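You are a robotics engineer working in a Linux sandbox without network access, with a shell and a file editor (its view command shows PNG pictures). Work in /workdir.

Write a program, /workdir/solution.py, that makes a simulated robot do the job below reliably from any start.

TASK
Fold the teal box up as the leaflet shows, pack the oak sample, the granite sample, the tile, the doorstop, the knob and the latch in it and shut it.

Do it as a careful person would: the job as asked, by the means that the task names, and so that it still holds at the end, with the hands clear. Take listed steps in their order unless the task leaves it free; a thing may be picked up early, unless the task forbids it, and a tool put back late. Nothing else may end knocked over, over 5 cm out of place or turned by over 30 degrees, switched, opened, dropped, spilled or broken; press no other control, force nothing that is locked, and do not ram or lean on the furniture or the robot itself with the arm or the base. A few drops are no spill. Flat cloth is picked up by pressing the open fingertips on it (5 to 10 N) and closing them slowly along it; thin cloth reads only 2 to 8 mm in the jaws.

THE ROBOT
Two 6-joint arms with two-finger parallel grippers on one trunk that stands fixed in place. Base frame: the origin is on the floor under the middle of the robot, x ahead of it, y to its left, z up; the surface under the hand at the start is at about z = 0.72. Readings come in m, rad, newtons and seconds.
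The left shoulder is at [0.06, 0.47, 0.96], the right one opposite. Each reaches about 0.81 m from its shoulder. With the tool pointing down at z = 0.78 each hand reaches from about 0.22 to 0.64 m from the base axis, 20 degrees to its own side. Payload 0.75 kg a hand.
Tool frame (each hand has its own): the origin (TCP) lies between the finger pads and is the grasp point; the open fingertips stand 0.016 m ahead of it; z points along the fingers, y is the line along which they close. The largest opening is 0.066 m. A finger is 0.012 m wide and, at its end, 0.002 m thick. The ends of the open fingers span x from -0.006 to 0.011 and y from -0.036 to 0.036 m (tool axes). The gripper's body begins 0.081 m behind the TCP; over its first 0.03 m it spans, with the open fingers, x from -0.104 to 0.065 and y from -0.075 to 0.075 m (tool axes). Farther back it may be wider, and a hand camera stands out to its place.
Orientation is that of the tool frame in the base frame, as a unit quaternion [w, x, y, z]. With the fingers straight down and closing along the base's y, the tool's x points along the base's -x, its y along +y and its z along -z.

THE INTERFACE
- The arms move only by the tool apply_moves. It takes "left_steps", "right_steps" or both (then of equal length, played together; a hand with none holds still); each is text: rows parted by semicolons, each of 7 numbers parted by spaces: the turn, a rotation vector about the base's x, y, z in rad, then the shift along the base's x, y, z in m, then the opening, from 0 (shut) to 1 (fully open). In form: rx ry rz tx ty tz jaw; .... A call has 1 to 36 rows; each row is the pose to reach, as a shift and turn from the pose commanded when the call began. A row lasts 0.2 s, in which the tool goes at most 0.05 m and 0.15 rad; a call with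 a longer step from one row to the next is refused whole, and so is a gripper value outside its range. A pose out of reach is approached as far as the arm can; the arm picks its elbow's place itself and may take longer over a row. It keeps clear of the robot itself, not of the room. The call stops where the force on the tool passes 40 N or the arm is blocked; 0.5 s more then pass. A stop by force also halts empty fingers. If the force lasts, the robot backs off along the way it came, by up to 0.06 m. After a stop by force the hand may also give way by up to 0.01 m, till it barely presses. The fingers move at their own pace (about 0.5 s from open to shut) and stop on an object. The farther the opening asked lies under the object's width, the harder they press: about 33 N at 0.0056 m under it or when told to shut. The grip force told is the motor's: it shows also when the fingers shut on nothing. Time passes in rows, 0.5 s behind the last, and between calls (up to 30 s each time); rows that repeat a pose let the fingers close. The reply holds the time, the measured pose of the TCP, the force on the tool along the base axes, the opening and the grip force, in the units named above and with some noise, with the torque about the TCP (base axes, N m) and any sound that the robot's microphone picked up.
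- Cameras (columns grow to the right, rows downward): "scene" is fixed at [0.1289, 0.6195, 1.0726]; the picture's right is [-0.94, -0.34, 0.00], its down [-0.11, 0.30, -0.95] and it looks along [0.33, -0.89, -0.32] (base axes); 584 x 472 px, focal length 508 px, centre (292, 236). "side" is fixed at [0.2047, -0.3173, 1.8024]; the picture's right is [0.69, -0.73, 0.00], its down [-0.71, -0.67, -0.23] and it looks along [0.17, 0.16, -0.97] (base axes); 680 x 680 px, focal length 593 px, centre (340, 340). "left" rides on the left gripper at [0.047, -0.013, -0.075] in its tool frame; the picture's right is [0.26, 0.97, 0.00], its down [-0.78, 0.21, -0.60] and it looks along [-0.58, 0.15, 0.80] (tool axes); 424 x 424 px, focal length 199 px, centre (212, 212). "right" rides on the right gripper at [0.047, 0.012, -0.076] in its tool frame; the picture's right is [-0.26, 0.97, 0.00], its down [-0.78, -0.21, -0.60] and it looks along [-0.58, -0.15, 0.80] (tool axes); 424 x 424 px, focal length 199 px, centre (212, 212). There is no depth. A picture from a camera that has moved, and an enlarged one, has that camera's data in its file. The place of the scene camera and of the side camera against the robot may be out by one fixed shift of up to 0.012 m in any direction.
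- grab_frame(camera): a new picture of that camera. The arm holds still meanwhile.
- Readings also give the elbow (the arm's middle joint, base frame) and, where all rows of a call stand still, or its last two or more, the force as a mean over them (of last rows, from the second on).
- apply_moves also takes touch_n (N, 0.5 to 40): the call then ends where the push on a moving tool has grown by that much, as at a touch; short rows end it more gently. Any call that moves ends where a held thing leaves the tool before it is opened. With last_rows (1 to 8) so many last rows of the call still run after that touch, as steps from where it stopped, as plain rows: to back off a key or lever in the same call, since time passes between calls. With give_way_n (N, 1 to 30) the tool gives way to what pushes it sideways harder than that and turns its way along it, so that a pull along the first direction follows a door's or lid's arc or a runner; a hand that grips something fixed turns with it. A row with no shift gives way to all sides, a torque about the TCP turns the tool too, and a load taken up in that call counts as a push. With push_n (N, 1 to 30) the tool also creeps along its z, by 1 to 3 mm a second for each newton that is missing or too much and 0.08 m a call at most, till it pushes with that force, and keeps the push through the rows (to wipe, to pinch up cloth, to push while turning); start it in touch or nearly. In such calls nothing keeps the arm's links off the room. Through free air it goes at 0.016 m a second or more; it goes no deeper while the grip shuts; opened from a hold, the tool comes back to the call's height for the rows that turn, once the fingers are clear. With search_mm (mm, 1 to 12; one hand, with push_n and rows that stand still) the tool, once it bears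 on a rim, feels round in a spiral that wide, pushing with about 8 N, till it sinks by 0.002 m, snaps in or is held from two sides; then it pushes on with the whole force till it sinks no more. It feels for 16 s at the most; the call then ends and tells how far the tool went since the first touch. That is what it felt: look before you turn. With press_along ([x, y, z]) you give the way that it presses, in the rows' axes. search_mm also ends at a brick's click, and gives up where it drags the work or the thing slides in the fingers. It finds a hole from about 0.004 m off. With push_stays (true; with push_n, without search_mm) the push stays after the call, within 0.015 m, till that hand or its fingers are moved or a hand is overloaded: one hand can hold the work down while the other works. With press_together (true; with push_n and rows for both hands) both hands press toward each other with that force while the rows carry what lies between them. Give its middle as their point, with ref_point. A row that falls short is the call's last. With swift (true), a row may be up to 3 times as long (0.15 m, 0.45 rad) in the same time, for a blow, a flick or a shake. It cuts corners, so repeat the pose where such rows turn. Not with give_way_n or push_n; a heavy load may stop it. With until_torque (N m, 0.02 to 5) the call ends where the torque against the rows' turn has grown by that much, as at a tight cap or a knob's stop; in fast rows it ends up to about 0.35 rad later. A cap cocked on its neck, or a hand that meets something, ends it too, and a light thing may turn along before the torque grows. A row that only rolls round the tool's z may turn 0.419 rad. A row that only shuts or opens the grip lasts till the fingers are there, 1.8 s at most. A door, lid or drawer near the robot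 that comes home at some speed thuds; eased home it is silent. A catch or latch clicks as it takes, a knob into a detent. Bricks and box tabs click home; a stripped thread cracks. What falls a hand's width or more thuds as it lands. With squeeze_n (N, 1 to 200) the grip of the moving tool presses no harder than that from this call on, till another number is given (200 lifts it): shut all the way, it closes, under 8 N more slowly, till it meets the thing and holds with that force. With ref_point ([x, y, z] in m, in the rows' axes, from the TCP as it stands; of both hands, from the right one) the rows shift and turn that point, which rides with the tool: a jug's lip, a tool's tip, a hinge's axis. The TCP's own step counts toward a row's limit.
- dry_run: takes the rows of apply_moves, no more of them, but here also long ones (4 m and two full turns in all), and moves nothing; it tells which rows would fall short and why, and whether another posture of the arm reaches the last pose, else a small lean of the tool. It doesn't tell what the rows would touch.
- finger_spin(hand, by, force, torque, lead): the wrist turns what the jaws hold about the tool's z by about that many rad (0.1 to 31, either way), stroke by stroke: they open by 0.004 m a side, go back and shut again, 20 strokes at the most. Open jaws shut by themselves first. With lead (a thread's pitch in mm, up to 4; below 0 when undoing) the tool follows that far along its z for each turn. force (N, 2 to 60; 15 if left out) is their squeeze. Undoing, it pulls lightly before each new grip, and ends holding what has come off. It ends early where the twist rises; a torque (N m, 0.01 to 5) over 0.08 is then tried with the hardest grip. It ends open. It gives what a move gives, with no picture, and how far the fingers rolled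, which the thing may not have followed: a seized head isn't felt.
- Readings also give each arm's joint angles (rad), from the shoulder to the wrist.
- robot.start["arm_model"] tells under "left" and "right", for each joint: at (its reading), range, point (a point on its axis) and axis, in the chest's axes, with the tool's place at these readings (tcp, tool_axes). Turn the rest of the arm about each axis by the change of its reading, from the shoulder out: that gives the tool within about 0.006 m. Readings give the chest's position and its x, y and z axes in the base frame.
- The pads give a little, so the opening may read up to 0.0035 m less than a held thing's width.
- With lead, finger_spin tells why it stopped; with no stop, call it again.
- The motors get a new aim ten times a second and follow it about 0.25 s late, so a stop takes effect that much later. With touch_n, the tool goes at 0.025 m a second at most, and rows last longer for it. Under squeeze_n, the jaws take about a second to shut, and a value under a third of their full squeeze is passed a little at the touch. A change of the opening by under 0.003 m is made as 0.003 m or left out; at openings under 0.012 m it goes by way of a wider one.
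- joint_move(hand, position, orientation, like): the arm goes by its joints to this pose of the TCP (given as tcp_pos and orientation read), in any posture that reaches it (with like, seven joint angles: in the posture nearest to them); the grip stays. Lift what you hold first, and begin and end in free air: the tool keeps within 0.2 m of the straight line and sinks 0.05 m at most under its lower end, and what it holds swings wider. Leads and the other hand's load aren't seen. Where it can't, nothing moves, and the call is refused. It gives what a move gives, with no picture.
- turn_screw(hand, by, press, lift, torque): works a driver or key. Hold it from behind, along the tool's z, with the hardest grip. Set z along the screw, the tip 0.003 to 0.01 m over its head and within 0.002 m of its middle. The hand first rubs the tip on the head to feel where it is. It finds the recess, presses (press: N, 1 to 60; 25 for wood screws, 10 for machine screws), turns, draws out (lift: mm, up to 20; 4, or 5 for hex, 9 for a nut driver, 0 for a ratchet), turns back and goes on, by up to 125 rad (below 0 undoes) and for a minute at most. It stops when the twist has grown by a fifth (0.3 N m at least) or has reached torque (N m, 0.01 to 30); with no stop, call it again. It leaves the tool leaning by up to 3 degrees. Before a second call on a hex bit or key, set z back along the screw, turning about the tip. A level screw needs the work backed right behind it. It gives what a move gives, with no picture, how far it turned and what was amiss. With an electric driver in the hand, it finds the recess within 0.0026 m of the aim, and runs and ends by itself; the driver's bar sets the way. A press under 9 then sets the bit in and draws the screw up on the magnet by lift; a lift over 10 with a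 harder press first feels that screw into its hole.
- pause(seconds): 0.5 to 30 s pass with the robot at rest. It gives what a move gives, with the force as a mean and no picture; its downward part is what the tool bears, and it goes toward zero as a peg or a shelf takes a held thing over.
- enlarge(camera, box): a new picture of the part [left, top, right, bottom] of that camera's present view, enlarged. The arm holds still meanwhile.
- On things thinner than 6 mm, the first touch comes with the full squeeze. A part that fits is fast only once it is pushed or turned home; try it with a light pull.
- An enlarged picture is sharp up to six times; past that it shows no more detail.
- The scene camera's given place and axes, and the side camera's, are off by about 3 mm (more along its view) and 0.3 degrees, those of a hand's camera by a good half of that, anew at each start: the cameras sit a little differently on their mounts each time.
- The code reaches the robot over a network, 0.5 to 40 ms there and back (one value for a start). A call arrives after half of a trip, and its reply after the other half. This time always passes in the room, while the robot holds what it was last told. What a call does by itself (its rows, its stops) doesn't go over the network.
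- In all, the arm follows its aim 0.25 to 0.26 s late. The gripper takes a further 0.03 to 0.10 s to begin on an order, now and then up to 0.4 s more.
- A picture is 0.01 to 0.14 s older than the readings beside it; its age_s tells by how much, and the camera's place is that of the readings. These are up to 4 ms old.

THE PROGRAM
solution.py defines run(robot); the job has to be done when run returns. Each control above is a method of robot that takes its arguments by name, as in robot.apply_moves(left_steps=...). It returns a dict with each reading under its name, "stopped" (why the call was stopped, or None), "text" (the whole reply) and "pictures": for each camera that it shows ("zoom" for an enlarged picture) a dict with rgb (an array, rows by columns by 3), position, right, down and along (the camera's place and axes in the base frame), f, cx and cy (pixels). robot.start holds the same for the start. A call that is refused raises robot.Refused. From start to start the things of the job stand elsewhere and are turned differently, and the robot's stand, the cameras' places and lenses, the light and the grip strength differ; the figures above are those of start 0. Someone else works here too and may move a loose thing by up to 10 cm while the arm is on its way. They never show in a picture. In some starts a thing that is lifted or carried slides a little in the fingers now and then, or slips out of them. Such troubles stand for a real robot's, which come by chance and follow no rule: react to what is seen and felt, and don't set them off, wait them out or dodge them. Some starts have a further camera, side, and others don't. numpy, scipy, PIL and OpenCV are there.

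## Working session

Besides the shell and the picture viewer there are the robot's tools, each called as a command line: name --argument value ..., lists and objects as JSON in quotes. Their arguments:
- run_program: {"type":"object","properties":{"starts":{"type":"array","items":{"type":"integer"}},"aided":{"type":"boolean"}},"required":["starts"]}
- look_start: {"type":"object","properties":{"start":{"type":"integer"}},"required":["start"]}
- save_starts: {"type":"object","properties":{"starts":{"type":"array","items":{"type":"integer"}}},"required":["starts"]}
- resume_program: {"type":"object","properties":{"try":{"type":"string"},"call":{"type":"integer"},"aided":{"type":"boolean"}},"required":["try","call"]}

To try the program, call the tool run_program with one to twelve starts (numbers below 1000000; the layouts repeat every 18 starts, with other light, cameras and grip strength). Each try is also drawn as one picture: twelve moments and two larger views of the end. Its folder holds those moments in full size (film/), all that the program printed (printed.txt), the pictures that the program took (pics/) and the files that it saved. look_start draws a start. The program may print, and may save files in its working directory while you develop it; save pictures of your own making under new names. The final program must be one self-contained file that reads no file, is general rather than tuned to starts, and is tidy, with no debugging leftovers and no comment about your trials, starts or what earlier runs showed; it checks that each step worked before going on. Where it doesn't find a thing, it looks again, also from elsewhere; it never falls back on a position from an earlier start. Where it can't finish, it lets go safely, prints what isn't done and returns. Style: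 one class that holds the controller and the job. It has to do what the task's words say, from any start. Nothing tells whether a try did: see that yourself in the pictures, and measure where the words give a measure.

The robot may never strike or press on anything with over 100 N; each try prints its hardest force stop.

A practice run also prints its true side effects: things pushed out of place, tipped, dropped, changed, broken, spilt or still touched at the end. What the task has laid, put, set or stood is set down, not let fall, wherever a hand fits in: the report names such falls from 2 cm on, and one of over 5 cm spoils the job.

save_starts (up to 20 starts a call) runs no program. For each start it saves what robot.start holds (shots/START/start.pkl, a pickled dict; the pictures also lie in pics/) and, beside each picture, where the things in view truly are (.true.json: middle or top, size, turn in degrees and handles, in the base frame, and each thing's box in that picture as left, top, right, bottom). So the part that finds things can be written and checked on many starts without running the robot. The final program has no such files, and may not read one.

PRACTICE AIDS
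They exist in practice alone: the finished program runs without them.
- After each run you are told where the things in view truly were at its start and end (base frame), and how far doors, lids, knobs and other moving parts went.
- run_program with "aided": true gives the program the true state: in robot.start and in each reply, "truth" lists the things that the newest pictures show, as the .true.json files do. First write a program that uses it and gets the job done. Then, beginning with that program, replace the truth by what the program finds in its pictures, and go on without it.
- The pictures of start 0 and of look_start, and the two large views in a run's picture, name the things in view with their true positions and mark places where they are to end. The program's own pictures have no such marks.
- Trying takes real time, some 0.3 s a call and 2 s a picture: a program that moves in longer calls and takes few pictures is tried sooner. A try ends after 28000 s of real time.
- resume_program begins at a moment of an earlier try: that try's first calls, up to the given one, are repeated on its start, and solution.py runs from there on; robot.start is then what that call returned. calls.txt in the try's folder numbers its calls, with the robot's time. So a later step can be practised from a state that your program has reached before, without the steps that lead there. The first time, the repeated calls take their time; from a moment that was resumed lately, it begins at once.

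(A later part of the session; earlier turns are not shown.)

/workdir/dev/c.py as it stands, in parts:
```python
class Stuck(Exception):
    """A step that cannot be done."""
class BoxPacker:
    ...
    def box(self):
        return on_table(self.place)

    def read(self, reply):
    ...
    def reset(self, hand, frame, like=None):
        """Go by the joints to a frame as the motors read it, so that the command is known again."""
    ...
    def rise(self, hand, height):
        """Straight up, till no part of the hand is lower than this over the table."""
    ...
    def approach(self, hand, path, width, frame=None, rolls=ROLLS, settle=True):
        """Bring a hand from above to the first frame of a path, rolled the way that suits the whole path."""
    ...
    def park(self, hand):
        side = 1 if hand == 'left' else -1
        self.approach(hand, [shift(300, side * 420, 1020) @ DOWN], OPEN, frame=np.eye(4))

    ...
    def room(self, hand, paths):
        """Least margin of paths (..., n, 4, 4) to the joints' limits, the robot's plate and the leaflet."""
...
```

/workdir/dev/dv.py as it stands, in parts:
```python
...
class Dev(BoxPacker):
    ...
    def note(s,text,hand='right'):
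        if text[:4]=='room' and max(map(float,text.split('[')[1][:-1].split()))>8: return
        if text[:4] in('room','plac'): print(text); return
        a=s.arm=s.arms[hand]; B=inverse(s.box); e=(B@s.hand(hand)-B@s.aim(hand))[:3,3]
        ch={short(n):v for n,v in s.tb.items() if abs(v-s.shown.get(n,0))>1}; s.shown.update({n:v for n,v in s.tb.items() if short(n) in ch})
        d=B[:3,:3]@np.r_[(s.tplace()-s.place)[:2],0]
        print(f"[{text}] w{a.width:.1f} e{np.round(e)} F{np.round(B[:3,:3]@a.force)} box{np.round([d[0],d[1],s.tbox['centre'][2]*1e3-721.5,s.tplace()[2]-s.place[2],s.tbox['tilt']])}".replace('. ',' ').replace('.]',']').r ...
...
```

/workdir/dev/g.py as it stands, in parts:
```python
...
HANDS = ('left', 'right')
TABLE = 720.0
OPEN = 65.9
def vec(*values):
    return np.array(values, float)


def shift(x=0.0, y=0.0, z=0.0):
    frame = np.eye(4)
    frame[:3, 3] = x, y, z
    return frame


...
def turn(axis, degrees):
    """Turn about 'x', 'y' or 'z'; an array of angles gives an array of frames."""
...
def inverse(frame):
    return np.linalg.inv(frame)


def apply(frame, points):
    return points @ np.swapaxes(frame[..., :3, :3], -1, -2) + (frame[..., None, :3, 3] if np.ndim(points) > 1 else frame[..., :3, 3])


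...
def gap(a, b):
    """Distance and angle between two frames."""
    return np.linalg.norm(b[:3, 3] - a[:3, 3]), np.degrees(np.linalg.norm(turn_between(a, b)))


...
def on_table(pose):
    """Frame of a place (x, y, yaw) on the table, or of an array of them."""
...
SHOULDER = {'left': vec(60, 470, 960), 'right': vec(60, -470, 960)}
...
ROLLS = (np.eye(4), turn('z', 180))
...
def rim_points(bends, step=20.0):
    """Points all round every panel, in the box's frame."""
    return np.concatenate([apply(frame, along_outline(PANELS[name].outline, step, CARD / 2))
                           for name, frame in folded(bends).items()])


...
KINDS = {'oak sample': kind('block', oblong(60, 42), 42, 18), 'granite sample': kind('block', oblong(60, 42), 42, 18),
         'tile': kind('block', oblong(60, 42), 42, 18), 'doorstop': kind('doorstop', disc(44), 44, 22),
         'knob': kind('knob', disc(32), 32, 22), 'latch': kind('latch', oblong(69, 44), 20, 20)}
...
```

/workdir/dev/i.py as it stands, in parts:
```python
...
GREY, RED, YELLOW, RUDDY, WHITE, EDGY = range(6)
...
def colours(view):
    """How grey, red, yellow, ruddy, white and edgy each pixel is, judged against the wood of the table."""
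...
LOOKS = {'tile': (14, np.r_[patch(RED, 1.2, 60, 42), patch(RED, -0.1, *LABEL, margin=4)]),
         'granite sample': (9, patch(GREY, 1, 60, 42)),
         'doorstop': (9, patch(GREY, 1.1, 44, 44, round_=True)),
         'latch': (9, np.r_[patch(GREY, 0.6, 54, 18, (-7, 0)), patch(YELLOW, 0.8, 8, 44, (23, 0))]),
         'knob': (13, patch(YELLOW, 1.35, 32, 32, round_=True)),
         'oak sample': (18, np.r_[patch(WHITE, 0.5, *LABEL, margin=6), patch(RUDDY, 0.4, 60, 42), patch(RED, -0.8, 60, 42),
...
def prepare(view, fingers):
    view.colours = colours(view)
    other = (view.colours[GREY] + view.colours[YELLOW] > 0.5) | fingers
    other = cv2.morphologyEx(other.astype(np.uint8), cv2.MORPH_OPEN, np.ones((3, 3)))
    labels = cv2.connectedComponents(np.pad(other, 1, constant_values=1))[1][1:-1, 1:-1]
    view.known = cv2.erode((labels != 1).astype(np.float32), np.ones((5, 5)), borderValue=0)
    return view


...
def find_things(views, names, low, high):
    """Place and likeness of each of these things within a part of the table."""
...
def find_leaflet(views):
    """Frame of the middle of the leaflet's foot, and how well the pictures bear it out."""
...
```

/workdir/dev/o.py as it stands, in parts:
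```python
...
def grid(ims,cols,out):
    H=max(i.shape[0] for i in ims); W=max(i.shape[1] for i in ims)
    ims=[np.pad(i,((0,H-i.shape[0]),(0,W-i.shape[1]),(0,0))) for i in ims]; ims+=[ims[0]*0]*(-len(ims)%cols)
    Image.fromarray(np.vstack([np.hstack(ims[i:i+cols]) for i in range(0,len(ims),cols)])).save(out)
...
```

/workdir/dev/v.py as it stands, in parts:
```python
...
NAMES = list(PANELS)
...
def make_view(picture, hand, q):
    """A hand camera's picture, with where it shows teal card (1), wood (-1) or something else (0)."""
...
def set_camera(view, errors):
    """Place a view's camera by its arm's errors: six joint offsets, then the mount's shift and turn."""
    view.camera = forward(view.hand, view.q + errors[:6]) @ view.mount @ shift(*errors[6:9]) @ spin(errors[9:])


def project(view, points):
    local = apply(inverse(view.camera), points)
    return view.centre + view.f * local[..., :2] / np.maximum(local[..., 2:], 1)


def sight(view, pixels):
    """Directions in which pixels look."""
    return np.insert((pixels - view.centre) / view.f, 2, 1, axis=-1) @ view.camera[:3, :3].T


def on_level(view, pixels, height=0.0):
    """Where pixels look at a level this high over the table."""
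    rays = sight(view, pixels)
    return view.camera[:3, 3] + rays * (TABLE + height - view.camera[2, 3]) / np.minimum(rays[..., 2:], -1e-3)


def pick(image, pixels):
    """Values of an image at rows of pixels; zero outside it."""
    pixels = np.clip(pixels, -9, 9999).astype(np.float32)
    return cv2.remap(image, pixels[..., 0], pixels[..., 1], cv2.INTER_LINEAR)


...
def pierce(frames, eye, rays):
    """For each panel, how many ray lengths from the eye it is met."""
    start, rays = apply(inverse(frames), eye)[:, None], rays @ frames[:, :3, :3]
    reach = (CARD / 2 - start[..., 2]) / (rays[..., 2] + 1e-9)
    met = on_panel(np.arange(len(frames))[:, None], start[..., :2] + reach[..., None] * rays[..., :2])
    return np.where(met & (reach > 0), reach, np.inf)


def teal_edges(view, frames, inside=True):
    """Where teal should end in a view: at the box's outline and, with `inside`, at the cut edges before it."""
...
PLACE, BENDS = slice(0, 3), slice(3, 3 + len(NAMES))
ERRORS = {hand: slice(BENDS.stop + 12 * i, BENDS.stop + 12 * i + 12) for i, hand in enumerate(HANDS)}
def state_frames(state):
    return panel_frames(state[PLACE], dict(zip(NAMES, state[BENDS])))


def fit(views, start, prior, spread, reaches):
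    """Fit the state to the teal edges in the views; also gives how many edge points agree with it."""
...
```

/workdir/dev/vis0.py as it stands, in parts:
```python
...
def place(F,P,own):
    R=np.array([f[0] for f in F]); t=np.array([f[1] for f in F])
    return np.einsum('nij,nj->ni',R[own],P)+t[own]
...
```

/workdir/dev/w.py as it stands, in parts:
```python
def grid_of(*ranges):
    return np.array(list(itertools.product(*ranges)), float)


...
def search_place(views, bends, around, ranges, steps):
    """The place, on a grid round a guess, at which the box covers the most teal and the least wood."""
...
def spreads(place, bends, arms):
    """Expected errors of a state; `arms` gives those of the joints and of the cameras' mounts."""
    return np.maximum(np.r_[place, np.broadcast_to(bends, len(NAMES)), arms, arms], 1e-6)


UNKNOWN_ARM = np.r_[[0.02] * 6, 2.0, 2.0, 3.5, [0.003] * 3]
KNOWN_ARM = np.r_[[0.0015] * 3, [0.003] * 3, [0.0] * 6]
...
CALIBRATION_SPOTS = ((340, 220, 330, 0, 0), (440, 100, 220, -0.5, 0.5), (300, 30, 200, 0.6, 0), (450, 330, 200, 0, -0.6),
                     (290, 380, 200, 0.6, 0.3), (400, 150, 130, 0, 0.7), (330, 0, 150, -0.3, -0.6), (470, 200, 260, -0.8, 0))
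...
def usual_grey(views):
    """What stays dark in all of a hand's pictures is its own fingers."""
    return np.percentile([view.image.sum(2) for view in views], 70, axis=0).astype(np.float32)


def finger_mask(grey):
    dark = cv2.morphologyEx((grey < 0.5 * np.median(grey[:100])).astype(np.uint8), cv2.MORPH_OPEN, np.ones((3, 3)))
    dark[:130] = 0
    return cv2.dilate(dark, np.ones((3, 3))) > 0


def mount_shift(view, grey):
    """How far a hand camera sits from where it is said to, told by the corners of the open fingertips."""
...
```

View /workdir/v/a.png

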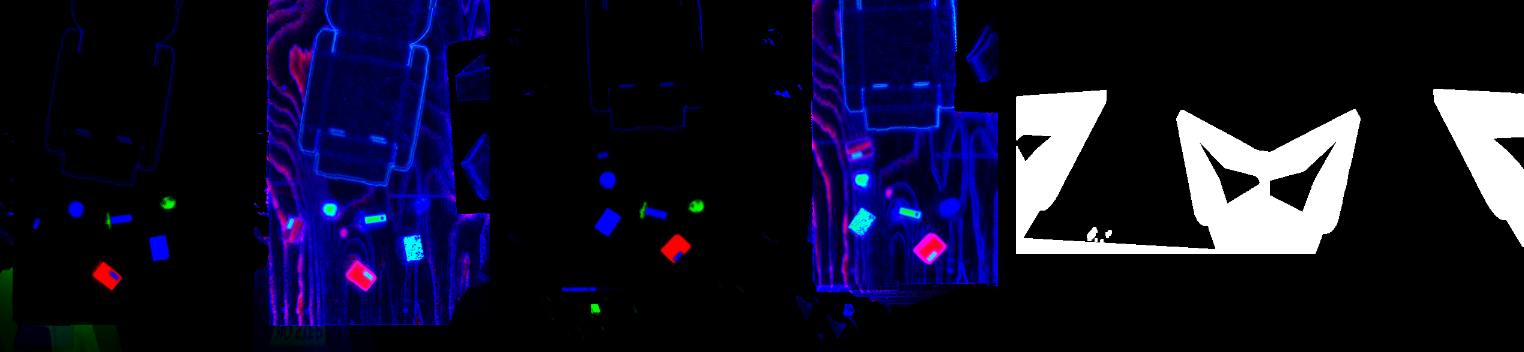

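```bash
cd /workdir/dev; cat >> w.py <<'EOF'


def agreement(views, frames):
    """Of the outline's points that can be judged, the share with teal inside and wood outside; and their number."""
    sides = [np.zeros((0, 2))]
    for view in views:
        edges = teal_edges(view, frames, inside=False)
        if len(edges.points):
            sides.append(pick(view.shows, edges.pixels[:, None] + vec(-3, 3)[:, None] * edges.normals[:, None]))
    sides = np.concatenate(sides)
    judged = sides[np.all(np.abs(sides) > 0.6, axis=1)]
    return ((judged[:, 0] > judged[:, 1] + 1).sum() + 1) / (len(judged) + 1), len(judged)


def merit(views, frames):
    """How well panels at these frames explain the views, by the teal that they cover and by their edges."""
    total = 0.0
    for view in views:
        total += PROBE_STEP ** 2 * view.probed @ np.isfinite(pierce(frames, view.camera[:3, 3], view.probes).min(0))
        edges = teal_edges(view, frames)
        if len(edges.points):
            lines = edges.pixels[:, None] + np.arange(-2, 5)[:, None] * edges.normals[:, None]
            teal, shows = pick(view.teal, lines), pick(view.shows, lines)
            fall = np.clip((teal[:, :2].max(1) - teal[:, 2:5].min(1)) / 0.14, 0, 1) * (teal[:, 0] > 0.1)
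            total += 30 * (edges.scale * (np.abs(shows[:, 6]) > 0.6)) @ (fall - 0.4)
    return total


PROBE_STEP = 4


def probe(view, place):
    """Choose the pixels by which `merit` judges a view."""
    pixels = grid_of(*(range(2, size, PROBE_STEP) for size in view.teal.shape[::-1]))
    shows = pick(view.shows, pixels[None])[0]
    x, y, _ = apply(inverse(on_table(place)), on_level(view, pixels)).T
    keep = (np.abs(shows) > 0.5) & (np.abs(x) < 300) & (y > -620) & (y < 330)
    view.probes, view.probed = sight(view, pixels[keep]), shows[keep]


def scan(views, state, name):
    """Set one bend to the angle that explains the views best."""
    index = BENDS.start + NAMES.index(name)
    angles = np.r_[state[index], np.arange(0, 105, 4.0)]
    trials = np.tile(state, (len(angles), 1))
    trials[:, index] = angles
    scores = [merit(views, state_frames(trial)) for trial in trials] - 0.5 * np.abs(angles - state[index])
    return trials[scores.argmax()]


def match(views, guess, loose, ranges):
    """Find the box near a guessed state, in which the loose bends may be quite wrong."""
    for view in views:
        set_camera(view, guess[ERRORS[view.hand]])
    state, bends = guess.copy(), np.array([20.0 if name in loose else 1.5 for name in NAMES])
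    spread = spreads((30, 30, 10), bends * (np.arange(len(NAMES)) > 0), KNOWN_ARM)
    spread[ERRORS[views[0].hand]] /= 3
    state[PLACE] = search_place(views, dict(zip(NAMES, guess[BENDS])), guess[PLACE], ranges, np.divide(ranges, 6))
    prior = state.copy()
    state = fit(views, state, prior, spread, (14, 10, 6, 4))[0]
    for view in views:
        probe(view, state[PLACE])
    for name in NAMES:
        if name in loose:
            state = scan(views, state, name)
    prior[BENDS] = np.where(bends > 5, state[BENDS], prior[BENDS])
    state = fit(views, state, prior, spread, (5, 3, 2, 2))[0]
    return SimpleNamespace(state=state, merit=merit(views, state_frames(state)),
                           agreement=agreement(views, state_frames(state))[0])
EOF
cat > l.py <<'EOF'

    # ------------------------------------------------------------ looking
    def state(self):
        return np.r_[self.place, [self.bends[name] for name in NAMES], self.arms['left'].errors, self.arms['right'].errors]

    def adopt(self, state):
        self.place, self.bends = state[PLACE], dict(zip(NAMES, state[BENDS]))

    def view(self, hand, part=None):
        """A picture by a hand's camera, or an enlarged one of a part of its view."""
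        reply = self.robot.grab_frame(camera=hand) if part is None else self.robot.enlarge(camera=hand, box=part)
        view = make_view(self.read(reply)['pictures'][hand if part is None else 'zoom'], hand, self.arms[hand].q)
        set_camera(view, self.arms[hand].errors)
        return view

    def close_up(self, hand):
        """An enlarged picture of the part of a hand's view that holds the box."""
        arm = self.arms[hand]
        lens = SimpleNamespace(**{**vars(arm.lens), 'q': arm.q})
        set_camera(lens, arm.errors)
        pixels = project(lens, apply(self.box, rim_points(self.bends)))
        size = min(lens.teal.shape)
        half = np.clip(np.ptp(pixels, axis=0).max() / 2 + 25, 40, size / 2)
        middle = np.clip((pixels.min(0) + pixels.max(0)) / 2, half, size - half)
        return self.view(hand, [int(value) for value in (*middle - half, *middle + half)])

    def point_at(self, hand, tips, target, across, rolls=ROLLS):
        """Hold an open hand at `tips`, pointing at a target; its picture's width lies along the heading `across`."""
        along = (target - tips) / np.linalg.norm(target - tips)
        side = np.cross(turn('z', across)[:3, 0], along)
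        side /= np.linalg.norm(side)
        frame = shift(*tips)
        frame[:3, :3] = np.c_[side, np.cross(along, side), along]
        if max(self.room(hand, frame[None] @ roll) for roll in rolls) < 3:
            return False
        distance, angle = gap(self.hand(hand), frame @ self.arms[hand].roll)
        if distance > 30 or angle > 6 or self.arms[hand].width < OPEN - 2:
            self.approach(hand, [frame], OPEN, np.eye(4), rolls, settle=False)
        return True

    def watch(self, hand, aside=0.0):
        """Hold a hand well away on its own side, looking at the box."""
        target = vec(*apply(self.box, vec(0, -40, 0))[:2], TABLE + 20)
        y = max(self.place[1] + 430, 180) if hand == 'left' else min(self.place[1] - 430, -400)
        for x in (340 + aside, 380, 420):
            if self.point_at(hand, vec(x, y, TABLE + 310), target, 0):
                return
        self.park(hand)

    def overlook(self, hand, target, aside=0.0):
        """Hold a hand high over a point of the table, or as near there as it gets."""
        out = target[:2] + (aside - 30, 0) - SHOULDER[hand][:2]
        for reach in (460, 420, 380, 340):
            tips = SHOULDER[hand][:2] + out * min(1, reach / np.linalg.norm(out))
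            if self.point_at(hand, vec(max(tips[0], 270), tips[1], TABLE + 330), vec(*target[:2], TABLE), self.place[2] + 90):
                return

    def survey(self, hand='right'):
        """Look at the box with both hands, from elsewhere too if need be, and take in its place and bends."""
        other = HANDS[hand == 'left']
        for aside in (0, 90, -60):
            self.rise(hand, self.height() + 45)
            self.watch(other, aside)
            self.overlook(hand, apply(self.box, vec(0, -50, 0)), aside)
            views = [self.view(hand), self.view(other) if aside else self.close_up(other)]
            guess, earlier = self.state(), self.state()
            earlier[BENDS] = [self.loose.get(name, self.bends[name]) for name in NAMES]
            found = match(views, guess, self.loose, (42, 42, 12))
            for start, loose, ranges in ((earlier, self.loose, (42, 42, 12)), (guess, self.loose, (150, 150, 42)),
                                         (None, NAMES[1:], (24, 24, 6))):
                if found.agreement < 0.93:
                    if start is None:
                        start = np.r_[found.state[:BENDS.stop], guess[BENDS.stop:]]
                    found = max(found, match(views, start, loose, ranges), key=lambda result: result.merit)
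            self.checked('survey', views, found)
            if found.agreement > 0.85:
                self.adopt(found.state)
                self.loose = {}
                return views
        raise Stuck('the box is not to be made out')

    def glance(self, hand, *names):
        """From just over the work, take the box's place as this hand sees it."""
        view, guess = self.view(hand), self.state()
        bends = [4.0 if name in names else 0.7 * (name != 'floor') for name in NAMES]
        state = fit([view], guess, guess, spreads((1.5, 1.5, 0.4), bends, np.zeros(12)), (8, 5, 3, 2, 2))[0]
        share, count = agreement([view], state_frames(state))
        self.checked('glance', [view], SimpleNamespace(state=state, agreement=share, merit=count))
        if share < 0.6 and count > 15:
            raise Slip('the box is not where it was')
        self.adopt(state)

    def calibrate(self, hand):
        """Learn an arm's errors from pictures of the flat blank, taken in many postures."""
        arm, views = self.arms[hand], []
        side = 1 if hand == 'left' else -1
        outline = apply(self.box, rim_points(self.bends))
        for i, (x, y, height, lean_x, lean_y) in enumerate(CALIBRATION_SPOTS):
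            tips = vec(x, side * y, TABLE + height)
            ahead = tips + height * vec(lean_x, -side * lean_y, -1)
            target = outline[np.linalg.norm(outline - ahead, axis=1).argmin()].copy()
            target[2] = min(target[2], tips[2] - 0.7 * np.linalg.norm((target - tips)[:2]))
            if self.point_at(hand, tips, target, 90 * (i % 2), ROLLS[i // 2 % 2:][:1]) \
                    or self.point_at(hand, tips, target, 90 * (i % 2)):
                views.append(self.view(hand))
        grey = usual_grey(views)
        arm.lens, arm.fingers = views[0], finger_mask(grey)
        return [prepare(view, arm.fingers) for view in views], mount_shift(views[0], grey)

    def get_ready(self):
        """Find the blank, learn the arms' errors on it, and find the leaflet, the table and the things."""
        for hand in HANDS:
            self.reset(hand, shift(z=15) @ self.hand(hand))
        self.park('left')
        self.find_blank()
        prior = np.r_[self.place, np.zeros(len(self.state()) - 3)]
        spread, views = spreads((50, 50, 20), 0, UNKNOWN_ARM), []
        for hand in ('right', 'left'):
            more, (mount, misfit) = self.calibrate(hand)
            self.park(hand)
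            if misfit < 0.7 and np.abs(mount).max() < 12:
                prior[ERRORS[hand]][6:9], spread[ERRORS[hand]][6:9] = mount, 0.6
            views += more
            state, offsets = fit(views, self.state(), prior, spread, (40, 30, 20, 12, 8, 5, 3, 2, 2))
            self.place = state[PLACE]
            for name, arm in self.arms.items():
                arm.errors = state[ERRORS[name]]
                arm.offset = arm.errors[:6]
            self.note('calibrated %s %d %.2f %s %s' % (hand, len(offsets), agreement(more, state_frames(state))[0], mount, misfit))
            if agreement(more, state_frames(state))[0] < 0.85:
                raise Stuck('the %s hand does not make out the blank' % hand)
        self.leaflet = on_table(find_leaflet([view for view in views if view.hand == 'right'])[0])
        self.table = table_map(views + self.look_for_things(views))

    def find_blank(self):
        for y in (-250, -50, -450):
            self.point_at('right', vec(340, min(y, -150), TABLE + 340), vec(400, y, TABLE), 90)
            view = self.view('right')
            self.place = search_place([view], self.bends, vec(400, y + 50, 0), (200, 300, 80), (25, 25, 8))
            state = fit([view], self.state(), self.state(), spreads((100, 100, 30), 0, UNKNOWN_ARM), (25, 15, 8, 5, 3))[0]
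            share, count = agreement([view], state_frames(state))
            if share > 0.85 and count > 80:
                self.place, self.arms['right'].errors = state[PLACE], state[ERRORS['right']]
                return
        raise Stuck('the blank is not to be seen')

    def look_for_things(self, earlier=()):
        """Look the table over, and again from elsewhere, till every thing that is not packed has been found."""
        views, wanted = [], [name for name in KINDS if name not in self.packed]
        for spots in SEARCH_SPOTS:
            for hand, x, y in spots:
                self.park(HANDS[hand == 'left'])
                self.overlook(hand, vec(x, y))
                views.append(prepare(self.view(hand), self.arms[hand].fingers))
            found = find_things([*earlier, *views], LOOKS, vec(150, -450), vec(800, 520))
            self.things = {name: found[name][0] for name in wanted if name in found}
            self.seen(found)
            if len(self.things) == len(wanted):
                return views
        raise Stuck('not to be seen: ' + ', '.join(name for name in wanted if name not in self.things))
EOF
cat >> i.py <<'EOF'


# Which hand looks at which point of the table, in one round of a search after the other.
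SEARCH_SPOTS = ((('left', 300, 150), ('left', 450, 150), ('left', 600, 150)),
                (('left', 370, 280), ('left', 530, 280), ('right', 300, -120), ('right', 450, -120), ('right', 600, -120)),
                (('left', 230, 100), ('left', 370, 20), ('left', 530, 20), ('left', 680, 200), ('right', 520, -330)))
TABLE_CORNER, TABLE_STEP = vec(0, -1000), 5


def table_map(views):
    """For each spot of the table's level, how far it lies within the table's edge."""
    cells = np.stack(np.meshgrid(np.arange(0, 1000, TABLE_STEP), np.arange(-1000, 700, TABLE_STEP), TABLE), -1)[:, :, 0]
    votes = 0
    for view in views:
        top = np.where(view.fingers, 0, np.where((view.shows != 0) & (view.colours[YELLOW] < 0.3), 1, -1.5))
        down = view.camera[:3, 3] - cells
        votes = votes + pick(top.astype(np.float32), project(view, cells)) * (down[..., 2] / np.linalg.norm(down, axis=-1)) ** 2
    mask = cv2.morphologyEx((votes > 0.15).astype(np.uint8), cv2.MORPH_OPEN, np.ones((9, 9)))
    outline = max(cv2.findContours(mask, cv2.RETR_EXTERNAL, cv2.CHAIN_APPROX_SIMPLE)[0], key=cv2.contourArea)
    mask = cv2.fillConvexPoly(np.zeros_like(mask), cv2.convexHull(outline), 1)
    return TABLE_STEP * (cv2.distanceTransform(mask, cv2.DIST_L2, 5) - cv2.distanceTransform(1 - mask, cv2.DIST_L2, 5))
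EOF
python3 - <<'EOF'
s=open('i.py').read()
s=s.replace("    view.colours = colours(view)\n","    view.colours, view.fingers = colours(view), fingers\n")
open('i.py','w').write(s)
EOF
cat > t11.py <<'EOF'
exec(open('/workdir/dev/o.py').read())
ims=[]
for st in(6,17):
    D=pickle.load(open(f'/workdir/runs/044_start{st}/log.pkl','rb')); S=D['state']
    views=[make_view(p,h,q) for h,q,p in D['log']]; M={h:finger_mask(usual_grey([v for v in views if v.hand==h])) for h in HANDS}; [prepare(v,M[v.hand]) for v in views]
    for v in views: set_camera(v,S[ERRORS[v.hand]])
    m=table_map(views); s0=pickle.load(open(f'/workdir/shots/{st}/start.pkl','rb')); v=make_view(s0['pictures']['side'],'left',np.zeros(6))
    cells=np.stack(np.meshgrid(np.arange(0,1000,5),np.arange(-1000,700,5),TABLE),-1)[:,:,0]
    im=pick(s0['pictures']['side']['rgb'],project(v,cells)); im[abs(m)<6]=(255,0,0); ims.append(cv2.resize(im,None,fx=1.5,fy=1.5))
    t0=time.time(); r=match(views[1:2]+views[9:10],S+np.r_[20,-20,5,np.zeros(39)],{'side+':0,'front':0},(42,42,12)); print(r.state[:18]-S[:18],r.agreement,time.time()-t0)
grid(ims,2,'/workdir/v/a.png')
EOF
python3 t11.py
```

```text
[-0.2 -0.7  0.1  0.  -0.9  0.1  0.1 -0.2  0.3  0.  -0.6 -0.3  0.2 -0.2 -0.2 -0.2 -0.1 -0.3] 0.9946236559139785 0.8594460487365723
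[ 0.1 -0.3 -0.1  0.  -0.6 -0.  -0.   0.2 -0.2 -0.4 -1.1 -0.1  0.1 -0.1 -0.4 -0.4  0.   0.2] 0.9799107142857143 0.652292013168335
```

View /workdir/v/a.png

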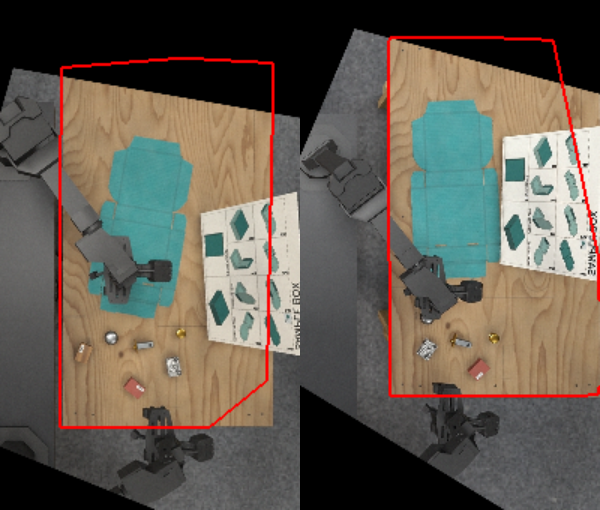

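```bash
cd /workdir; ls dev; wc -l dev/*.py
```

```text
arm.py
c.py
cal_005_start24.pkl
cal_005_start6.pkl
dv.py
e1.py
e10.py
e11.py
e12.py
e13.py
e14.py
e15.py
e16.py
e17.py
e18.py
e19.py
e2.py
e20.py
e21.py
e22.py
e23.py
e24.py
e25.py
e26.py
e27.py
e28.py
e29.py
e3.py
e30.py
e4.py
e5.py
e6.py
e7.py
e8.py
e9.py
fake.py
fitfr.py
fitk.py
g.py
hing.py
i.py
items.py
j.py
kin0.py
l.py
last
lay.py
lib0.py
lib1.py
mk
mont.py
o.py
off.py
p.py
st6.py
t1.py
t10.py
t11.py
t2.py
t3.py
t4.py
t5.py
t6.py
t7.py
t8.py
t9.py
v.py
vis0.py
w.py
ws.py
   123 dev/arm.py
   249 dev/c.py
    48 dev/dv.py
    22 dev/e1.py
    17 dev/e10.py
    17 dev/e11.py
    13 dev/e12.py
    14 dev/e13.py
    19 dev/e14.py
    28 dev/e15.py
    27 dev/e16.py
    21 dev/e17.py
    19 dev/e18.py
    28 dev/e19.py
    12 dev/e2.py
    23 dev/e20.py
    23 dev/e21.py
     6 dev/e22.py
     4 dev/e23.py
    33 dev/e24.py
    35 dev/e25.py
    44 dev/e26.py
    43 dev/e27.py
    28 dev/e28.py
    16 dev/e29.py
    22 dev/e3.py
    16 dev/e30.py
    15 dev/e4.py
    19 dev/e5.py
    15 dev/e6.py
    15 dev/e7.py
    20 dev/e8.py
    17 dev/e9.py
    24 dev/fake.py
    25 dev/fitfr.py
     8 dev/fitk.py
   247 dev/g.py
    11 dev/hing.py
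   143 dev/i.py
     8 dev/items.py
   229 dev/j.py
    24 dev/kin0.py
   160 dev/l.py
    13 dev/lay.py
    75 dev/lib0.py
    44 dev/lib1.py
    12 dev/mont.py
    19 dev/o.py
    10 dev/off.py
    61 dev/p.py
     1 dev/st6.py
     7 dev/t1.py
    16 dev/t10.py
    11 dev/t11.py
    24 dev/t2.py
     9 dev/t3.py
    10 dev/t4.py
    14 dev/t5.py
    11 dev/t6.py
    15 dev/t7.py
    13 dev/t8.py
    20 dev/t9.py
   193 dev/v.py
   140 dev/vis0.py
   132 dev/w.py
    22 dev/ws.py
  2802 total
```

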